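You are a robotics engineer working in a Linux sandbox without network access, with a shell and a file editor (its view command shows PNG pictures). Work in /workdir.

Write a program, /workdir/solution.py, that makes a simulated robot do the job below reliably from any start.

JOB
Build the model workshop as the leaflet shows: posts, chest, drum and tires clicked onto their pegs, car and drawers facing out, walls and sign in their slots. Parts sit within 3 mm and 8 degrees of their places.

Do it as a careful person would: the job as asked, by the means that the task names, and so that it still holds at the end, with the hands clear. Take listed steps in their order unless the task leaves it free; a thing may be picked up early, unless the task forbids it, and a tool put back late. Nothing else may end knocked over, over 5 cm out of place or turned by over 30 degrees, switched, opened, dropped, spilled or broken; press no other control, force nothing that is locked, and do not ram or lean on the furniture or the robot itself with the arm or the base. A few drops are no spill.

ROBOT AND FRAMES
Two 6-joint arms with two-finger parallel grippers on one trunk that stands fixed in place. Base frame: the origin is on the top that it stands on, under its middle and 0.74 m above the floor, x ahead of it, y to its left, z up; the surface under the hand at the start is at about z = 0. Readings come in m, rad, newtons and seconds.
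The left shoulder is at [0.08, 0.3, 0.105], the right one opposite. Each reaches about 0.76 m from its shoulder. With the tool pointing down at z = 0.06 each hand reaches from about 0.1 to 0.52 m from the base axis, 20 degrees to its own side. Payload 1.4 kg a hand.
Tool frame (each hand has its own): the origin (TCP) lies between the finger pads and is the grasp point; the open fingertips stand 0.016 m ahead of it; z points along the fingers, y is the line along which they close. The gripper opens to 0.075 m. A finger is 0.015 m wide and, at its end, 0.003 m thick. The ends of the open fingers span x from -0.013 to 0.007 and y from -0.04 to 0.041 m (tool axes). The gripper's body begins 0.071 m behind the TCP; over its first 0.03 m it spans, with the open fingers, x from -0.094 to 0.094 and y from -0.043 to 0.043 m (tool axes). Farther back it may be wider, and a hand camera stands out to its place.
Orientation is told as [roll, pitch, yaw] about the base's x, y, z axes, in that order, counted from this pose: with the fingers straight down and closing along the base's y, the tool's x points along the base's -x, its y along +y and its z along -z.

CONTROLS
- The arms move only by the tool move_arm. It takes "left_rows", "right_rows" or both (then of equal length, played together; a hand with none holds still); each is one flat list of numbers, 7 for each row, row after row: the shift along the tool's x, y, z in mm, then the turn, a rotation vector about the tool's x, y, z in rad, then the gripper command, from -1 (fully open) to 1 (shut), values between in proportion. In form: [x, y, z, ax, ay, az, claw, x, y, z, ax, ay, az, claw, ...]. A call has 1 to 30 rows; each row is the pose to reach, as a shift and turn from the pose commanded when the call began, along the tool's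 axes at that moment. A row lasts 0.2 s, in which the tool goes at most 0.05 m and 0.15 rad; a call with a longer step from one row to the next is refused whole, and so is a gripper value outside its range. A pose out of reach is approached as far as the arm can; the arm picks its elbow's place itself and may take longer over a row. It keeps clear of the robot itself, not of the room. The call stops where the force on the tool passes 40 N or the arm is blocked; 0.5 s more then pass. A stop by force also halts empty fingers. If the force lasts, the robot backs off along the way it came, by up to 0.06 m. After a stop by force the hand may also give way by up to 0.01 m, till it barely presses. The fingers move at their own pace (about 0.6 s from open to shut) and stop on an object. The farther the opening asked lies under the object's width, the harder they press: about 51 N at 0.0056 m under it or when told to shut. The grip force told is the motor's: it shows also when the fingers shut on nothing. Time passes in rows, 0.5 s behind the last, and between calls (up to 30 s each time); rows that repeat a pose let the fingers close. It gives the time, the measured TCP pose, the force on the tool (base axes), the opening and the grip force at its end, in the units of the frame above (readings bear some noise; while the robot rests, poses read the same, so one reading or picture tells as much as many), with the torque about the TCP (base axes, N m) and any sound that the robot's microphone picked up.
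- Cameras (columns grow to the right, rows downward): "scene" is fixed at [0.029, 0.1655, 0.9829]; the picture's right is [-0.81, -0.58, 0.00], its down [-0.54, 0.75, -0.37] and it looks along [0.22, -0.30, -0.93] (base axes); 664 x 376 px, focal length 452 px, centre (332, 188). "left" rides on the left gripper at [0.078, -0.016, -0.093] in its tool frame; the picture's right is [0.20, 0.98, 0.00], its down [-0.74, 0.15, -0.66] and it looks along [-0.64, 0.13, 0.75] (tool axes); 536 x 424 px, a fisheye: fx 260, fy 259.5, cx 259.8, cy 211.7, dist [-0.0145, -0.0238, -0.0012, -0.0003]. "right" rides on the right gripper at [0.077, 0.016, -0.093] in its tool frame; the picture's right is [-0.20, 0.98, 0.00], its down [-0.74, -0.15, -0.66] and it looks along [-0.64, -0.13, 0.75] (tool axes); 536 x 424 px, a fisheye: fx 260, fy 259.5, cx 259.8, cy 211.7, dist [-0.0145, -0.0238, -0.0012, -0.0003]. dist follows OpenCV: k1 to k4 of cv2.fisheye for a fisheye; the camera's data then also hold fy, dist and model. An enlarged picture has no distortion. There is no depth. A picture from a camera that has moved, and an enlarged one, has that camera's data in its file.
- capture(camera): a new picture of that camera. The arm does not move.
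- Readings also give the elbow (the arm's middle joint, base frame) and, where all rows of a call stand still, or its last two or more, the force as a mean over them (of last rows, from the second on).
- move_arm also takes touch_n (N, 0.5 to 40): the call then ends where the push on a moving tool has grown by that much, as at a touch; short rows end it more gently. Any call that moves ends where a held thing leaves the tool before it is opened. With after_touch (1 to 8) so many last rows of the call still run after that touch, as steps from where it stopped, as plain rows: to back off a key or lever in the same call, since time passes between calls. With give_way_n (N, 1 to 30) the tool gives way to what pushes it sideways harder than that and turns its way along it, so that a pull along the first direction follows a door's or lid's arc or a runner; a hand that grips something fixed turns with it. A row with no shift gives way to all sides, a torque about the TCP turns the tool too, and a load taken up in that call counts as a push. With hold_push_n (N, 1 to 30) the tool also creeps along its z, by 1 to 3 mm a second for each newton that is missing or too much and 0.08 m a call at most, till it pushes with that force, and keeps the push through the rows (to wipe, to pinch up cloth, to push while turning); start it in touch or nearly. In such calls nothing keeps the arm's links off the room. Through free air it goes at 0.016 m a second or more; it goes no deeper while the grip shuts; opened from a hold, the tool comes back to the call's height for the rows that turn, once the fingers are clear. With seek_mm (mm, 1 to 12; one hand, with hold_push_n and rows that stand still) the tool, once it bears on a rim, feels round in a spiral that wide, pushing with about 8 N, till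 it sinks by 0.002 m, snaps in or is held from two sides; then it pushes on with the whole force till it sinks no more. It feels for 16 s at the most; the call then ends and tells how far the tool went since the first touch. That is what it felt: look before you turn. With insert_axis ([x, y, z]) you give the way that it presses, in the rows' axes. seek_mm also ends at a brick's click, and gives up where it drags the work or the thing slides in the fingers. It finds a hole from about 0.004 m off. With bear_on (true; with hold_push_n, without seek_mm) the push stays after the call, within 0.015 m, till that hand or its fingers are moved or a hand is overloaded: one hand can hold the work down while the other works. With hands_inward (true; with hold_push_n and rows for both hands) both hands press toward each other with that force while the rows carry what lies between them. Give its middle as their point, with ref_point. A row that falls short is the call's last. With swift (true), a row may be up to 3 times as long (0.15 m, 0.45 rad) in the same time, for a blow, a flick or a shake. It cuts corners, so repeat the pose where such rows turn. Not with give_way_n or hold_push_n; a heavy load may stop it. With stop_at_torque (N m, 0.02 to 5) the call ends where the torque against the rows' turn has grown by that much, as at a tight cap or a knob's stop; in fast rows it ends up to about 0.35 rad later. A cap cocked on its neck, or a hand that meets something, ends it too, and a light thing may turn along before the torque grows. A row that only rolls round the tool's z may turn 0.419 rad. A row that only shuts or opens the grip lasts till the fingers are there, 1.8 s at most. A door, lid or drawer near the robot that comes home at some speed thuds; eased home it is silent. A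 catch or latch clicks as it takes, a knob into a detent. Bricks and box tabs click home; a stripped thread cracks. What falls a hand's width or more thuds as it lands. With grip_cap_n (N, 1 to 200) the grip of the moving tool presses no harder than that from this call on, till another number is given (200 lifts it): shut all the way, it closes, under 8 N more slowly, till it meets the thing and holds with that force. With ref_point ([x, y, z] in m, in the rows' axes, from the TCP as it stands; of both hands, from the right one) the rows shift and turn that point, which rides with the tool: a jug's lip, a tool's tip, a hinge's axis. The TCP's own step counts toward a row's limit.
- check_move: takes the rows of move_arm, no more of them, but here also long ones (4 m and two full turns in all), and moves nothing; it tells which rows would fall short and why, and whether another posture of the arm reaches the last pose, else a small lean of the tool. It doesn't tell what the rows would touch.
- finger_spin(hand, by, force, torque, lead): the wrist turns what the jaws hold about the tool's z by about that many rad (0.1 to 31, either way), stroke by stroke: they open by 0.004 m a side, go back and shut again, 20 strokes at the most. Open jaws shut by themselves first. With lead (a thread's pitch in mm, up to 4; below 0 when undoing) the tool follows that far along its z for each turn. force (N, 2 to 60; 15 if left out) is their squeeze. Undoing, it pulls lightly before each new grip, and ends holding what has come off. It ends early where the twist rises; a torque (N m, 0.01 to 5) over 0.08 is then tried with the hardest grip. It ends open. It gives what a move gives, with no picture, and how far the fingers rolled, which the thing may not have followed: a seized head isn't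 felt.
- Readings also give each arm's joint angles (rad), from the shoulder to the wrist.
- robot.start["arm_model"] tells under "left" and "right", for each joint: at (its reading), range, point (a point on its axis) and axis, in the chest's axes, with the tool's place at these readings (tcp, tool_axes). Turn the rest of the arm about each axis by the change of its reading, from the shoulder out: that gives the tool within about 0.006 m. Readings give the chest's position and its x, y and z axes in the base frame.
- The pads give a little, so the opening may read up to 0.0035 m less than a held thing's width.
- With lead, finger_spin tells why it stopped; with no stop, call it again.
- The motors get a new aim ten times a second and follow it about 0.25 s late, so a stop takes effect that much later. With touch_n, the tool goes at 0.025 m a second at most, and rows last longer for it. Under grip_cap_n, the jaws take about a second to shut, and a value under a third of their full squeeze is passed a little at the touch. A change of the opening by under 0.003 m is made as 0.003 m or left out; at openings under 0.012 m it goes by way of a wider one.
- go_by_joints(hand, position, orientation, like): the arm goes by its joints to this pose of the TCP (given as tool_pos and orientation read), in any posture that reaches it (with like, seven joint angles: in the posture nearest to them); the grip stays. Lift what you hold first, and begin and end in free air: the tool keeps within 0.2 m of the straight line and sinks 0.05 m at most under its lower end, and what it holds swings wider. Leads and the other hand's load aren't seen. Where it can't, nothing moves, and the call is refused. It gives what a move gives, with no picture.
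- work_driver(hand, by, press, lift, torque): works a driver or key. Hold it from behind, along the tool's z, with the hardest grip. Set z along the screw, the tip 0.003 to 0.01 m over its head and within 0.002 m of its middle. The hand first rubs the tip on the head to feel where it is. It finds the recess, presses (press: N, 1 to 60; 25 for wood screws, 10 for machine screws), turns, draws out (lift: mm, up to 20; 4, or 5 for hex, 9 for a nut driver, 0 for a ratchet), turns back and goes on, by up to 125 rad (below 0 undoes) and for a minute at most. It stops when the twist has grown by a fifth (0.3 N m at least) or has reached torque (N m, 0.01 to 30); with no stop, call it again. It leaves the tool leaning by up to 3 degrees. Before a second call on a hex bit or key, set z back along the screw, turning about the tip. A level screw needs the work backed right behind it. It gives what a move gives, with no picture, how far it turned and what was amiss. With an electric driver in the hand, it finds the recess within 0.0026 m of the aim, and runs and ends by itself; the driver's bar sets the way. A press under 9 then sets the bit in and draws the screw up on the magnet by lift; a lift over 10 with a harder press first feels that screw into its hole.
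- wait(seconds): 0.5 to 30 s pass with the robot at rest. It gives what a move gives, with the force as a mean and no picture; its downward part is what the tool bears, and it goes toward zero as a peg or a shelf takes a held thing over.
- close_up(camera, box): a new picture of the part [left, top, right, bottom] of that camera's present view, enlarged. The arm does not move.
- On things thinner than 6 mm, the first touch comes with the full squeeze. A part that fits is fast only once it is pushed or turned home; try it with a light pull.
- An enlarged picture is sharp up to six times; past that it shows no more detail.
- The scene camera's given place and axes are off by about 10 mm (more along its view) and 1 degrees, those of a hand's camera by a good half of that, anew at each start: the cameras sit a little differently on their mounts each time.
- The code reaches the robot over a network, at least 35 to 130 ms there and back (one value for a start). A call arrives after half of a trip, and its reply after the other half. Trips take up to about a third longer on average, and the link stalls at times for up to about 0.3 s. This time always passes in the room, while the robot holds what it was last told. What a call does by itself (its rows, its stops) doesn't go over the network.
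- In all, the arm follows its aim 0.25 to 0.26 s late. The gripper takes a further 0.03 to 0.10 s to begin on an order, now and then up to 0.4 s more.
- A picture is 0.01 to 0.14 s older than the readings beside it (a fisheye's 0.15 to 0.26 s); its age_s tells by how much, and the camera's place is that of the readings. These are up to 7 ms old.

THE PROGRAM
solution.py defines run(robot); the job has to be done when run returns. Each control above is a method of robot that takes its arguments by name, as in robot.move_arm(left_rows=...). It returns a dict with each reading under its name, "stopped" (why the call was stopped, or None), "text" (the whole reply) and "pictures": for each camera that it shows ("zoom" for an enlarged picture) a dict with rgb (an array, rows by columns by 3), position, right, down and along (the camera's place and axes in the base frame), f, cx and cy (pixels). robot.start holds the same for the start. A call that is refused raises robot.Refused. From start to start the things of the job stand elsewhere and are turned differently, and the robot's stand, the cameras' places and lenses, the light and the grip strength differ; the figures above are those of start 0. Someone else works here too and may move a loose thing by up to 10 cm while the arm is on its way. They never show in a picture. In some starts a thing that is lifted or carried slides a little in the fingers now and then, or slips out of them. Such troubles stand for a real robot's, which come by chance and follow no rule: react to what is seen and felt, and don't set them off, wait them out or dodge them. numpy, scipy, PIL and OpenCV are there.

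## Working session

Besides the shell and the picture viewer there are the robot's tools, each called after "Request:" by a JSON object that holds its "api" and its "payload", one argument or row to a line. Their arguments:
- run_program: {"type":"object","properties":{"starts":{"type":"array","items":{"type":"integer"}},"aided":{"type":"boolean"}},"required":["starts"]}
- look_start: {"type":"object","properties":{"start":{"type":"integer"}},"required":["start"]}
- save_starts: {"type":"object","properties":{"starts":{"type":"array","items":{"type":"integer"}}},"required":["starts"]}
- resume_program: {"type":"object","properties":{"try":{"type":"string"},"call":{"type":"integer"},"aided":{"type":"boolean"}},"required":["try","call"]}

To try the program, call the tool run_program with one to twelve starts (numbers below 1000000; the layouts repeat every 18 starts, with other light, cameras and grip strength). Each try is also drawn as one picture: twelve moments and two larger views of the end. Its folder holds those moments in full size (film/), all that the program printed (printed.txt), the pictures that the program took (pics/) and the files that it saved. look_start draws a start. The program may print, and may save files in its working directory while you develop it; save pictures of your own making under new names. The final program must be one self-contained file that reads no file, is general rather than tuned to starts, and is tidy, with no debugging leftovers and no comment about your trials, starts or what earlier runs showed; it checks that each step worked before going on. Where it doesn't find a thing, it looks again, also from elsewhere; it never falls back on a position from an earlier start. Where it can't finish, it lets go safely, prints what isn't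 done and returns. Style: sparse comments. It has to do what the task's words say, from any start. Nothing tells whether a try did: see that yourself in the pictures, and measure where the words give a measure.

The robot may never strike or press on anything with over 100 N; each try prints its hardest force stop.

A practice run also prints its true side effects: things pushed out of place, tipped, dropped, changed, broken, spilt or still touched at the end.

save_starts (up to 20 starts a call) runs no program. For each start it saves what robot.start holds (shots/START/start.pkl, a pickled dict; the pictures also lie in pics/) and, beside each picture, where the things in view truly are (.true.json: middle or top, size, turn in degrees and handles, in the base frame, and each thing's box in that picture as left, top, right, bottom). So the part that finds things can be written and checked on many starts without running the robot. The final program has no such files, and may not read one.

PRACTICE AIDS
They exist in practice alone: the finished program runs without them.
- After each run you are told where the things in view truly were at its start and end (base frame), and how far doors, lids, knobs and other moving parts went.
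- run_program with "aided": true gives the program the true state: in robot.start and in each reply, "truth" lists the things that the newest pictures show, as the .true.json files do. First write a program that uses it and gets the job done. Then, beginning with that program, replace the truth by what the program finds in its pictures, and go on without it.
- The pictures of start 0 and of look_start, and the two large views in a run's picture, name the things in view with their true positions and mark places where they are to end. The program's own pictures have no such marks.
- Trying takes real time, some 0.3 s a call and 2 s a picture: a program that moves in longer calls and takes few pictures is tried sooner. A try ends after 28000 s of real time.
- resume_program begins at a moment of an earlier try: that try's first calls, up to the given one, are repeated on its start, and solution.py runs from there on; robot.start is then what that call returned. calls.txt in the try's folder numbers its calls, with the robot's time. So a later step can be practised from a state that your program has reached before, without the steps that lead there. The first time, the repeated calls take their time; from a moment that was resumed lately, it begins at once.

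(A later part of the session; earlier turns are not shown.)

View /workdir/v/a.png

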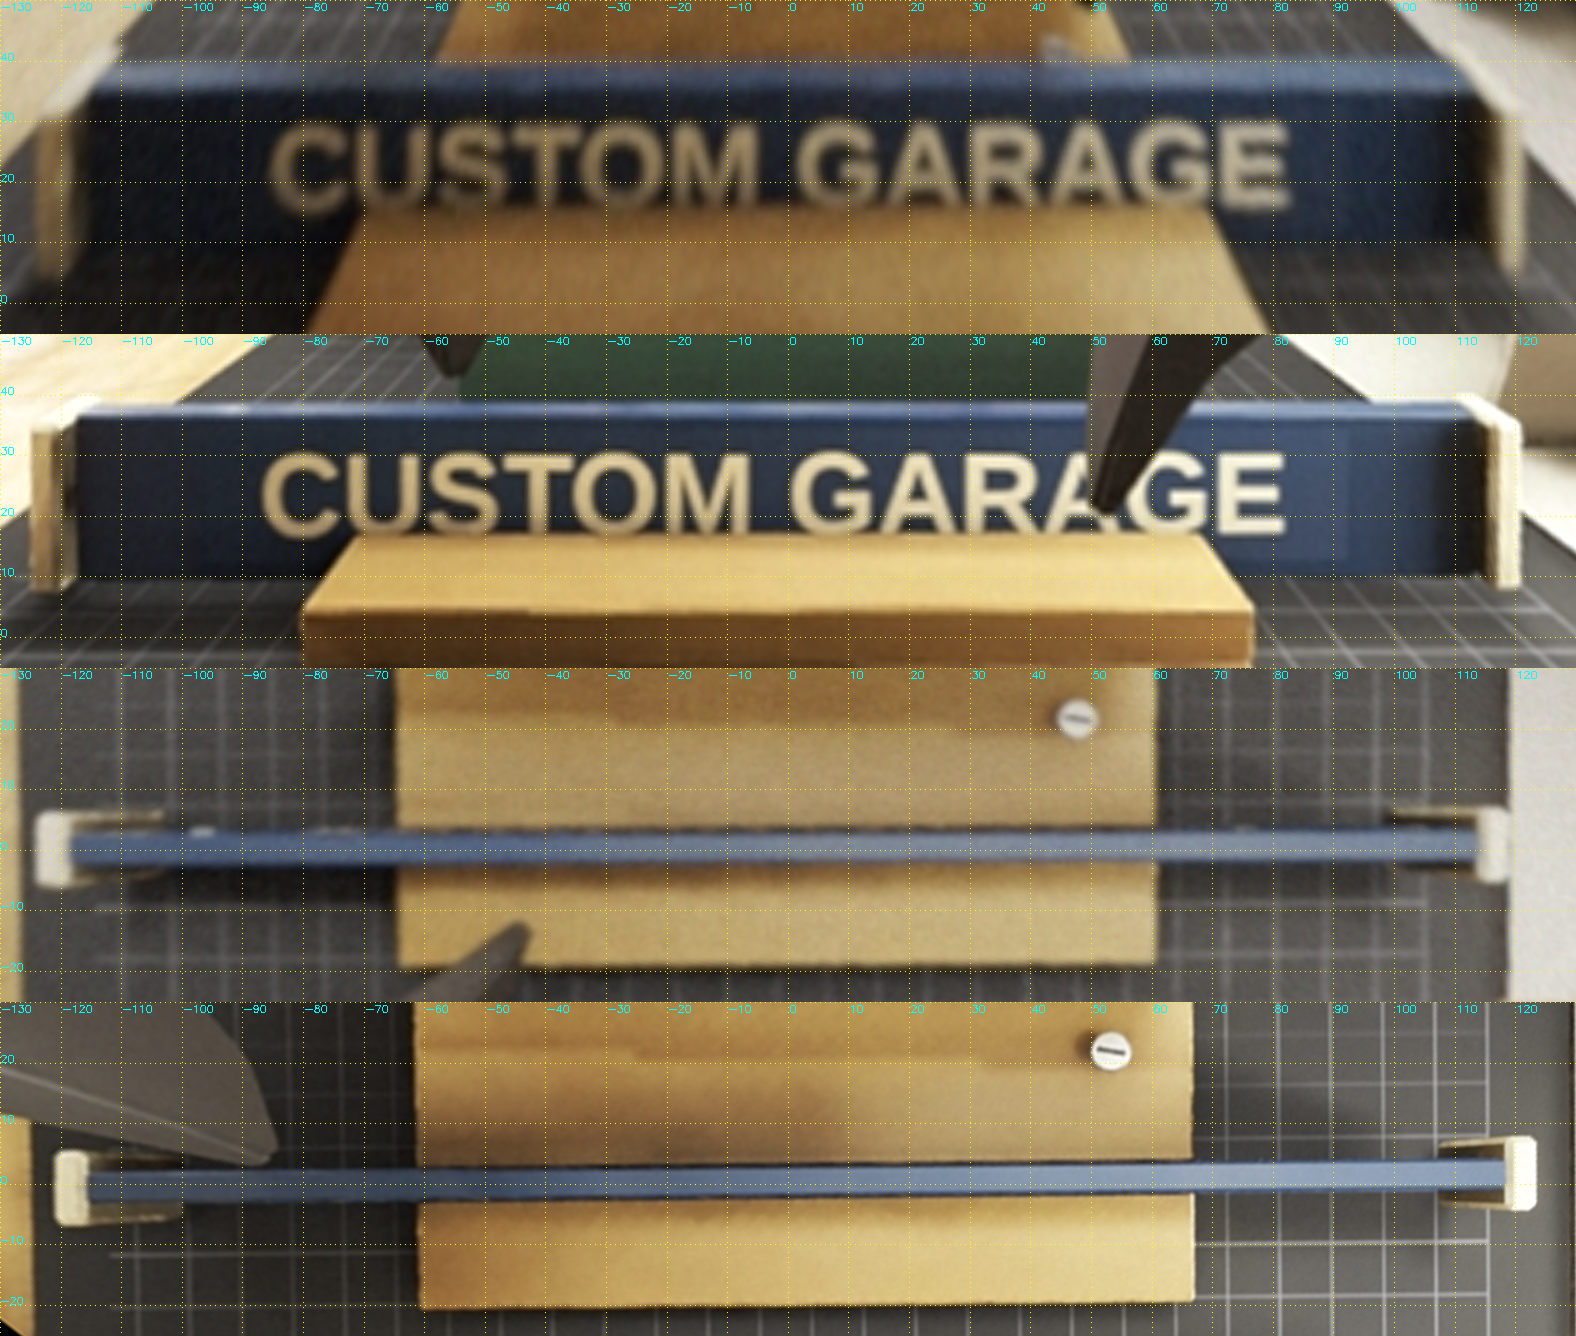

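View /workdir/v/b.png

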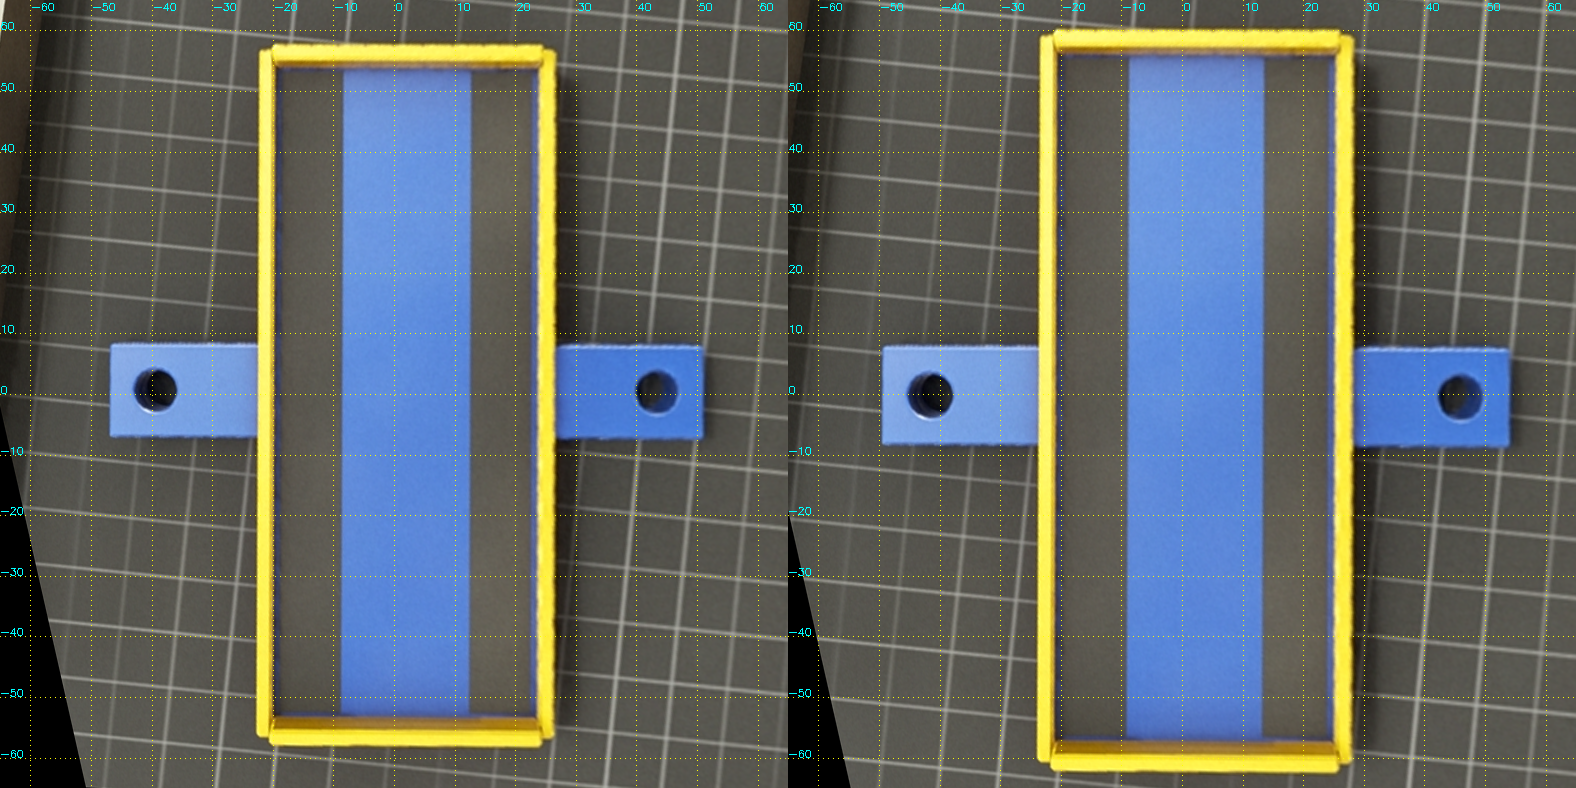

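View /workdir/v/c.png

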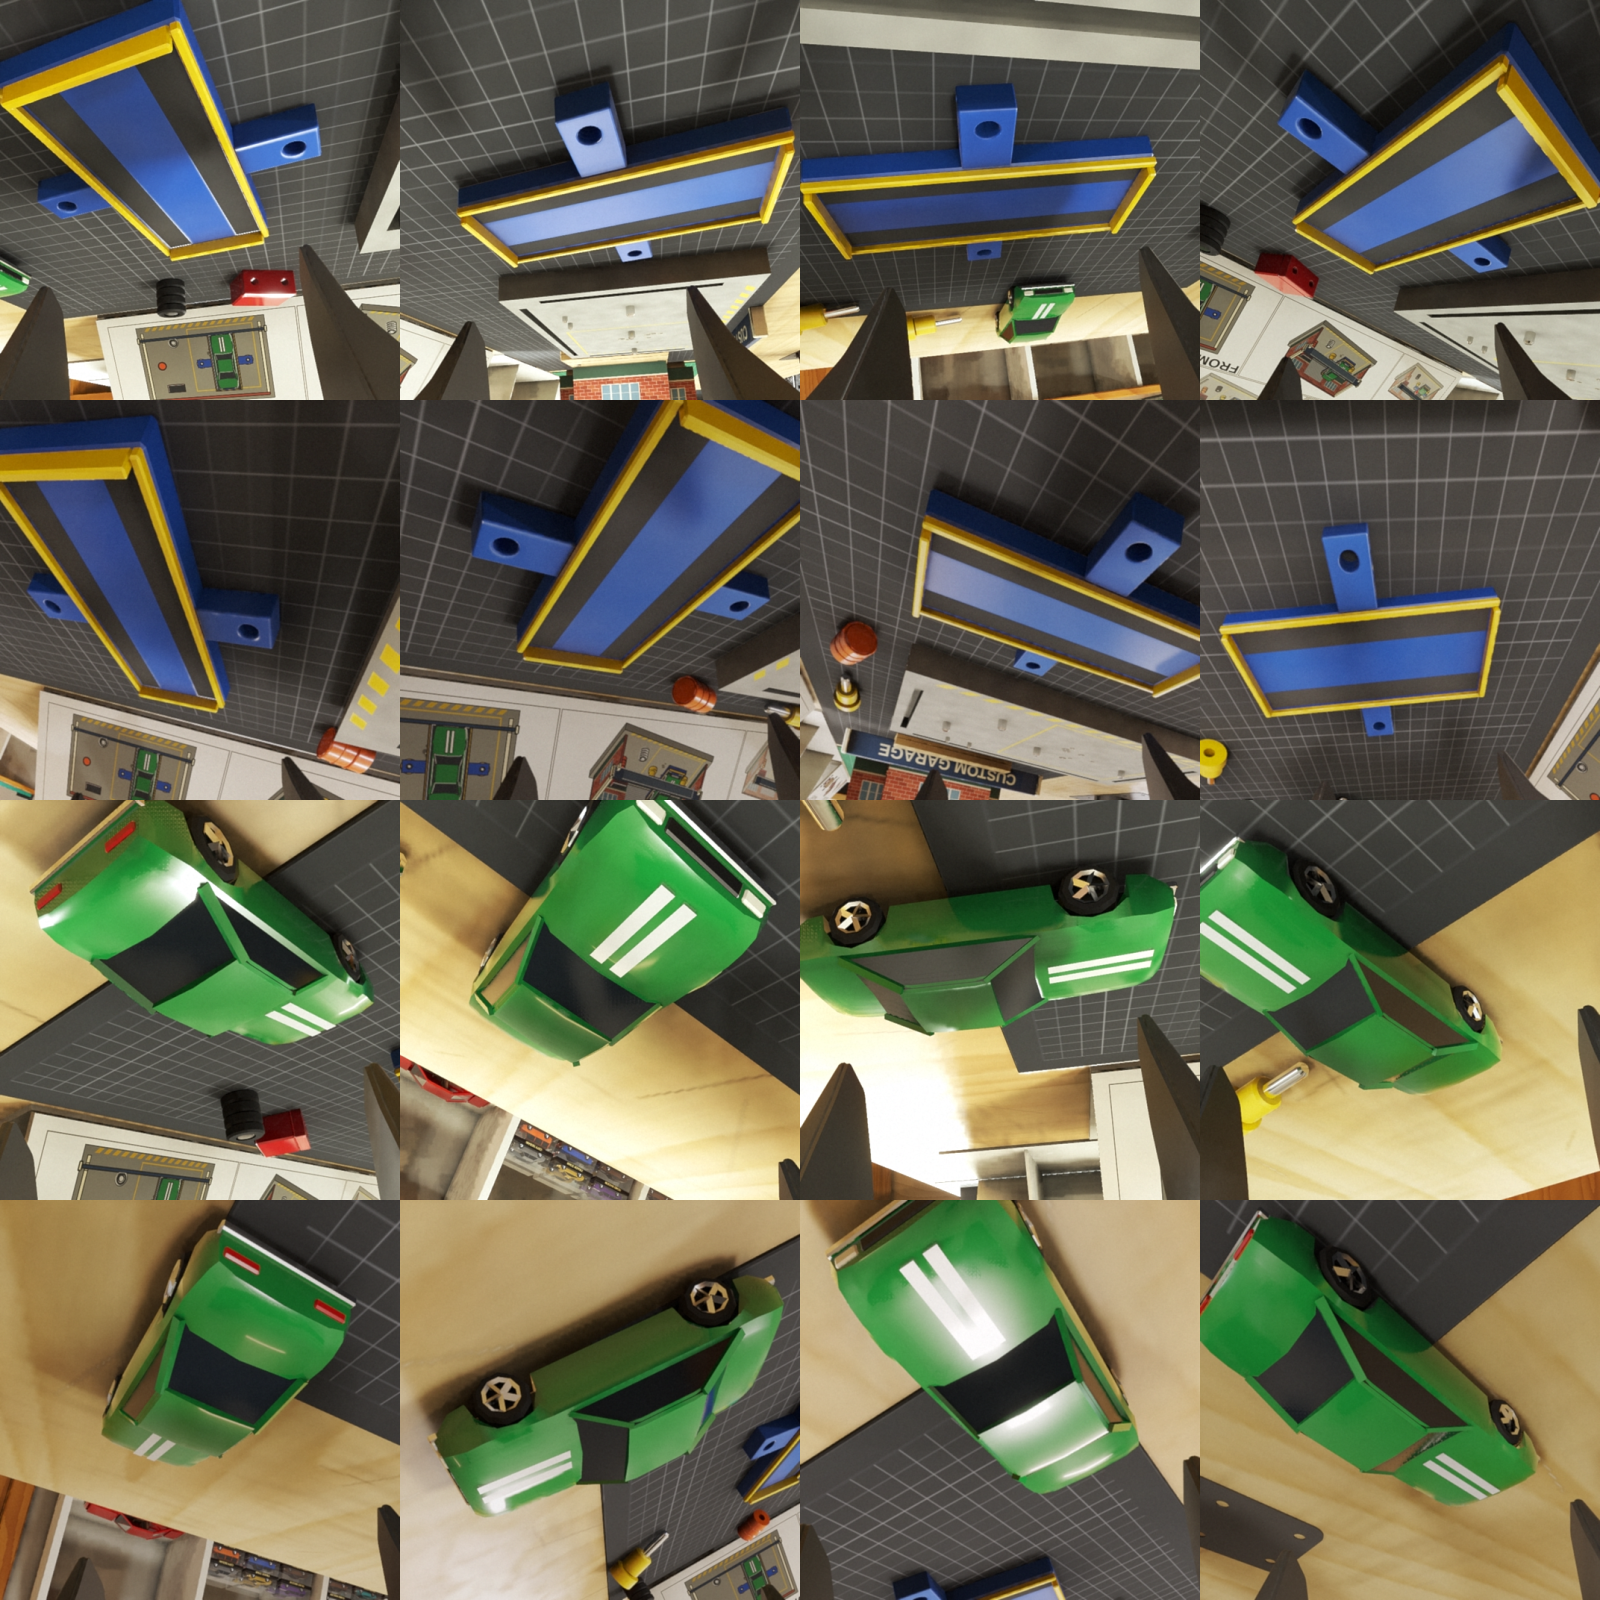

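```bash
cd /workdir && ls && wc -l src/* && cat src/a_geom.py src/b_arm.py
```

```text
__pycache__
build.sh
cal1.pkl
cal2.pkl
cal3.pkl
cal4.pkl
dev.py
exp
fake.py
lib0.py
mont.py
pics
rep.py
runs
shots
solution.py
src
start0
t1.py
t10.py
t11.py
t12.py
t2.py
t3.py
t4.py
t5.py
t6.py
t7.py
t8.py
t9.py
v
  188 src/a_geom.py
  157 src/b_arm.py
  268 src/c_vision.py
   18 src/d_parts.py
  178 src/e_motion.py
  124 src/f_calib.py
   85 src/g_cell.py
   41 src/z_debug.py
 1059 total
"""Builds the model workshop with two arms, guided by the hand cameras."""
import itertools

import cv2
import numpy as np
from numpy.linalg import inv
from scipy.optimize import least_squares
from scipy.spatial import ConvexHull

MM = 0.001
DEG = np.pi / 180
EX, EY, EZ = np.eye(3)
HANDS = ("left", "right")


class Trouble(Exception):
    """A step did not work out."""


# ---------------------------------------------------------------- geometry

def rot(v):
    return cv2.Rodrigues(np.asarray(v, float))[0]


def rotvec(R):
    w = 0.5 * np.array([R[2, 1] - R[1, 2], R[0, 2] - R[2, 0], R[1, 0] - R[0, 1]])
    s, c = np.linalg.norm(w), 0.5 * (R[0, 0] + R[1, 1] + R[2, 2] - 1)
    if s < 1e-4 and c < 0:
        return cv2.Rodrigues(np.ascontiguousarray(R[:3, :3]))[0].ravel()
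    return w if s < 1e-9 else w * (np.arctan2(s, c) / s)


def about(axis, a):
    """Rotations about a base axis, for an angle or an array of them."""
    i, j = (axis + 1) % 3, (axis + 2) % 3
    R = np.zeros(np.shape(a) + (3, 3))
    R[..., axis, axis] = 1
    R[..., i, i] = R[..., j, j] = np.cos(a)
    R[..., i, j], R[..., j, i] = -np.sin(a), np.sin(a)
    return R


def pose(R=np.eye(3), p=(0, 0, 0)):
    T = np.zeros(np.broadcast_shapes(np.shape(R)[:-2], np.shape(p)[:-1]) + (4, 4))
    T[..., :3, :3], T[..., :3, 3], T[..., 3, 3] = R, p, 1
    return T


def shift(x, y, z):
    return pose(p=(x, y, z))


def turn(v):
    return pose(rot(v))


def apply(T, P):
    return np.asarray(P) @ T[:3, :3].T + T[:3, 3]


def nudge(T, d):
    """T shifted by d[:3] and turned about its origin by d[3:], in the outer axes."""
    return pose(rot(d[3:]) @ T[:3, :3], T[:3, 3] + d[:3])


def delta(A, B):
    """The nudge that takes A to B."""
    return np.r_[B[:3, 3] - A[:3, 3], rotvec(B[:3, :3] @ A[:3, :3].T)]


def lifted(T, h):
    return shift(0, 0, h) @ T


def norm(v):
    return np.linalg.norm(v, axis=-1)


def unit(v):
    v = np.asarray(v, float)
    return v / np.maximum(norm(v), 1e-12)[..., None]


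def swing(a, b):
    """The least rotation that takes direction a to direction b."""
    w = np.cross(unit(a), unit(b))
    return rot(unit(w) * np.arctan2(norm(w), unit(a) @ unit(b)))


def heading(v):
    return np.arctan2(v[1], v[0])


def wrap(a, period=2 * np.pi):
    return (a + period / 2) % period - period / 2


def ramp(x, lo, hi):
    return np.clip((x - lo) / (hi - lo), 0, 1)


class Solid:
    """A convex piece, given by its corners in mm."""

    def __init__(self, corners, colour=None):
        self.colour = colour
        pts = np.asarray(corners, float) * MM
        hull = ConvexHull(pts)
        self.points = pts[hull.vertices]
        self.centre = self.points.mean(0)
        self.radius = norm(self.points - self.centre).max()
        _, first, face = np.unique(np.round(hull.equations, 5) + 0.0, axis=0, return_index=True, return_inverse=True)
        face = face.ravel()
        self.n, self.d = hull.equations[first, :3], hull.equations[first, 3]
        ends, sides = [], []
        for i, (tri, near) in enumerate(zip(hull.simplices, hull.neighbors)):
            for k, j in enumerate(near):
                if j > i and face[i] != face[j]:
                    ends.append(pts[np.delete(tri, k)])
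                    sides.append((face[i], face[j]))
        self.ends, self.sides = np.array(ends), np.array(sides)
        self.sharp = (self.n[self.sides[:, 0]] * self.n[self.sides[:, 1]]).sum(1) < 0.5

    def entry(self, eye, D, grow=0.0):
        """Where the rays eye + t D go in; inf for those that miss."""
        slope = D @ self.n.T
        t = -(self.n @ eye + self.d - grow) / np.where(np.abs(slope) < 1e-12, 1e-12, slope)
        near = np.where(slope < 0, t, -np.inf).max(1)
        far = np.where(slope >= 0, t, np.inf).min(1)
        return np.where((near < far) & (far > 0), near, np.inf)

    def gap(self, P):
        return (P @ self.n.T + self.d).max(-1)


def span(v):
    return (-v, v) if np.isscalar(v) else v


def box(x, y, z, colour=None):
    return Solid(list(itertools.product(span(x), span(y), span(z))), colour)


def ring(r, z, at=(0, 0), n=24):
    a = np.arange(n) * 2 * np.pi / n
    return np.c_[at[0] + r * np.cos(a), at[1] + r * np.sin(a), np.full(n, z)]


def lathe(profile, colour=None, at=(0, 0), n=24):
    return Solid(np.vstack([ring(r, z, at, n) for r, z in profile]), colour)


def patch(corners, facing, cue, weight=1.0):
    """The outline of a flat mark (mm) whose inside is richer in `cue`."""
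    P = np.asarray(corners, float) * MM
    out = []
    for a, b in zip(P, np.roll(P, -1, 0)):
        away = unit(np.cross(b - a, facing))
        away *= np.sign(away @ (a - P.mean(0)))
        out.append((a, b, away, np.asarray(facing, float), cue, weight))
    return out


def rect(x, y, z):
    x, y = span(x), span(y)
    return np.array([(x[0], y[0], z), (x[1], y[0], z), (x[1], y[1], z), (x[0], y[1], z)], float)


class Block:
    """A box that is in the way, given by its extents (mm) in the frame T."""

    def __init__(self, x, y, z, T=np.eye(4), owner=None):
        self.extents, self.owner = (x, y, z), owner
        ends = np.sort([span(x), span(y), span(z)]) * MM
        self.T, self.half = T @ shift(*ends.mean(1)), (ends[:, 1] - ends[:, 0]) / 2
        reach = np.abs(self.T[:3, :3]) @ self.half
        self.lo, self.hi = self.T[:3, 3] - reach, self.T[:3, 3] + reach

    def gap(self, P):
        d = np.abs((P - self.T[:3, 3]) @ self.T[:3, :3]) - self.half
        return norm(np.maximum(d, 0)) + np.minimum(d.max(-1), 0)

    def skin(self, spacing):
        """Points all over the box, in the outer frame."""
        axes = [np.linspace(-h, h, int(np.ceil(2 * h / spacing)) + 1) for h in self.half]
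        P = np.array(list(itertools.product(*axes)))
        return apply(self.T, P[(np.abs(P) > self.half - 1e-9).any(1)])


# ---------------------------------------------------------------- the arms' geometry (the left mirrors the right)

DOWN = np.diag([-1.0, 1, -1])
MIRROR = np.diag([1.0, -1, 1, 1])
BASE = np.array([0.06, -0.3, 0.105])
SHOULDER, LINKS, KINK = 0.02, np.array([0.264, 0.2522, 0.074]), 0.2401
WRIST_TO_TCP = np.array([0.044, 0, 0.1663])
Q_LOW = np.array([-1.7, -1.2, 0.45, -1.45, 0.45, -2.02])
Q_HIGH = np.array([2.0, 1.95, 2.75, 1.51, 2.69, 2.02])
OPEN = 0.075
TABLE = 0.002
FAR = 0.04
# A finger's back edge and thickness (mm) at stations along the tool's z; its front edge is straight.
FINGER_Z = (-66, -54, -52, -46, -33, -13, -8, 16)
FINGER_BACK = (-94, -94, -87, -67, -47, -27, -23, -4)
FINGER_THICK = (22, 22, 22, 20.5, 15.5, 7.5, 5.5, 3)
FINGER_FRONT = 6.5


def side(hand):
    return 1 if hand == "right" else -1


def chain(hand, Q):
    """The tool's pose, and the shoulder, elbow, wrist joints and wrist motor, for joint angles Q."""
    Q = np.asarray(Q, float)
    pitch = np.cumsum(Q[..., 1:4], -1) - [0, KINK, 0]
    steps = np.stack([np.sin(pitch), 0 * pitch, np.cos(pitch)], -1) * LINKS[:, None]
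    steps = np.concatenate([0 * steps[..., :1, :] + [SHOULDER, 0, 0], steps], -2)
    swivel = about(2, Q[..., 0])
    joints = BASE + np.cumsum(steps, -2) @ np.swapaxes(swivel, -1, -2)
    wrist = swivel @ about(1, pitch[..., 2] - np.pi)
    R = wrist @ about(0, np.pi / 2 - Q[..., 4]) @ about(2, -Q[..., 5]) @ DOWN
    T = pose(R, joints[..., 3, :] + R @ WRIST_TO_TCP)
    joints = np.concatenate([joints, joints[..., 3:, :] + 0.045 * wrist[..., None, :, 0]], -2)
    return (T, joints) if hand == "right" else (MIRROR @ T @ MIRROR, joints * [1, -1, 1])


def forward(hand, Q):
    return chain(hand, Q)[0]


def inverse(hand, T):
    """Joint angles for tool poses; the elbow comes out straight for those beyond reach."""
    T = T if hand == "right" else MIRROR @ T @ MIRROR
    W = T[..., :3, 3] - T[..., :3, :3] @ WRIST_TO_TCP - BASE
    q1 = np.arctan2(W[..., 1], W[..., 0])
    N = about(2, -q1) @ T[..., :3, :3] @ DOWN
    lean = np.arctan2(N[..., 0, 2], N[..., 2, 2])
    out = norm(W[..., :2]) - SHOULDER + LINKS[2] * np.sin(lean)
    up = W[..., 2] + LINKS[2] * np.cos(lean)
    a, b = LINKS[:2]
    bend = np.arccos(np.clip((out ** 2 + up ** 2 - a * a - b * b) / (2 * a * b), -1, 1))
    q2 = np.arctan2(out, up) - np.arctan2(b * np.sin(bend), a + b * np.cos(bend))
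    q5 = np.arcsin(np.clip(N[..., 1, 2], -1, 1)) + np.pi / 2
    return np.stack([q1, q2, bend + KINK, lean + np.pi - q2 - bend - KINK, q5,
                     np.arctan2(-N[..., 1, 0], N[..., 1, 1])], -1)


def finger_points():
    """Points on a finger; y counts outward from its pad."""
    points = []
    for z in (16, 12.5, 9, 5, 1, -3, -8, -13, -19, -26, -33, -40, -46, -54, -66):
        back, thick = np.interp(z, FINGER_Z, FINGER_BACK), np.interp(z, FINGER_Z, FINGER_THICK)
        n = int((FINGER_FRONT - back) / (5 if z > -10 else 11)) + 2
        points += [(x, y, z) for x in np.linspace(back, FINGER_FRONT, n) for y in (0, thick)]
    return np.array(points) * MM


FINGER = finger_points()


def hand_balls(hand, opening):
    """Balls that cover the hand, as rows of x, y, z and radius in the tool's frame."""
    finger = np.c_[FINGER + [0, opening / 2, 0], np.zeros(len(FINGER))]
    plate = [(x, y, -76, 14) for x in (-82, -57, -31, -6) for y in (-32, -11, 11, 32)]
    motor = [(-44, 0, z, 34) for z in (-105, -130, -155, -175)] + [(-83, y, -99, 15) for y in (-6, 6)]
    camera = [(x, side(hand) * (x + 15) * 0.17, -122 + (x + 15) * 0.12, 9) for x in range(0, 70, 12)]
    camera.append((88, side(hand) * 18, -107, 17))
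    return np.vstack([finger, finger * [1, -1, 1, 1], np.array(plate + motor + camera) * MM])


def arm_balls(joints):
    """Balls that cover the links, for rows of joint places."""
    stations = [(0, 0.6, 55), (0, 0.8, 55), (1, 0, 60), (1, 0.2, 75), (1, 0.4, 70), (1, 0.6, 60), (1, 0.8, 55),
                (2, 0, 52), (2, 0.5, 48), (3, 0, 45), (3, 1, 42)]
    k, part, radius = np.array(stations).T
    a, b = joints[..., k.astype(int), :], joints[..., k.astype(int) + 1, :]
    return a + (b - a) * part[:, None], radius * MM


def least_gap(P, radii, blocks, floor):
    """For each row of balls, its least distance from the blocks and the floor, up to FAR."""
    gaps = np.minimum((P[..., 2] - radii).min(1) - floor, FAR)
    rows, r = np.repeat(np.arange(len(P)), P.shape[1]), np.tile(radii, len(P))
    P = P.reshape(-1, 3)
    lo, hi = (P - (r + FAR)[:, None]).T.copy(), (P + (r + FAR)[:, None]).T.copy()
    least, most = lo.min(1), hi.max(1)
    for b in blocks:
        if (b.hi > least).all() and (b.lo < most).all():
            near = np.flatnonzero((lo[2] < b.hi[2]) & (lo[1] < b.hi[1]) & (hi[1] > b.lo[1])
                                  & (lo[0] < b.hi[0]) & (hi[0] > b.lo[0]))
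            np.minimum.at(gaps, rows[near], b.gap(P[near]) - r[near])
    return gaps


def between(a, b, step=0.025):
    return np.linspace(a, b, int(np.abs(b - a).max() / step) + 2)


def route(start, goal, gaps, margin, rng):
    """Joint waypoints that keep the margin, or less of it near the ends; None if none are found."""
    ends = np.array([start, goal])
    slack = gaps(ends) - 1.5 * MM

    def free(a, b):
        Q = between(a, b)
        need = np.minimum(margin, (slack + 0.03 * np.maximum(norm(Q[:, None] - ends) - 0.1, 0)).min(1))
        return all((gaps(Q[k::3]) >= need[k::3]).all() for k in range(min(3, len(Q))))

    def shorten(path):
        kept = [0]
        while kept[-1] < len(path) - 1:
            i = kept[-1]
            kept.append(next(j for j in range(len(path) - 1, i, -1) if j == i + 1 or free(path[i], path[j])))
        return [path[i] for i in kept]

    if free(start, goal):
        return [start, goal]
    for back, up in ((0.1, 0), (0.2, 0), (0.15, 0.15), (0.35, 0), (0.3, 0.3), (0.55, 0.1)):
        a, b = np.clip(ends - [0, back, up, -up, 0, 0], Q_LOW, Q_HIGH - 0.05)
        if free(start, a) and free(b, goal) and free(a, b):
            return shorten([start, a, b, goal])
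    trees = [([start], [0]), ([goal], [0])]
    lo, hi = np.maximum(ends.min(0) - 0.8, Q_LOW + 0.05), np.minimum(ends.max(0) + 0.8, Q_HIGH - 0.05)
    for k in range(700):
        target, tips = rng.uniform(lo, hi), []
        for nodes, parents in trees[::1 if k % 2 else -1]:
            i = norm(np.array(nodes) - target).argmin()
            if not tips:
                target = nodes[i] + unit(target - nodes[i]) * rng.uniform(0.1, 0.7)
            if not free(nodes[i], target):
                break
            nodes.append(target)
            parents.append(i)
            tips.append(i)
        if len(tips) == 2:
            halves = []
            for nodes, parents in trees:
                line = [len(nodes) - 1]
                while line[-1]:
                    line.append(parents[line[-1]])
                halves.append([nodes[i] for i in line])
            return shorten(halves[0][::-1] + halves[1][1:])
    return None
```

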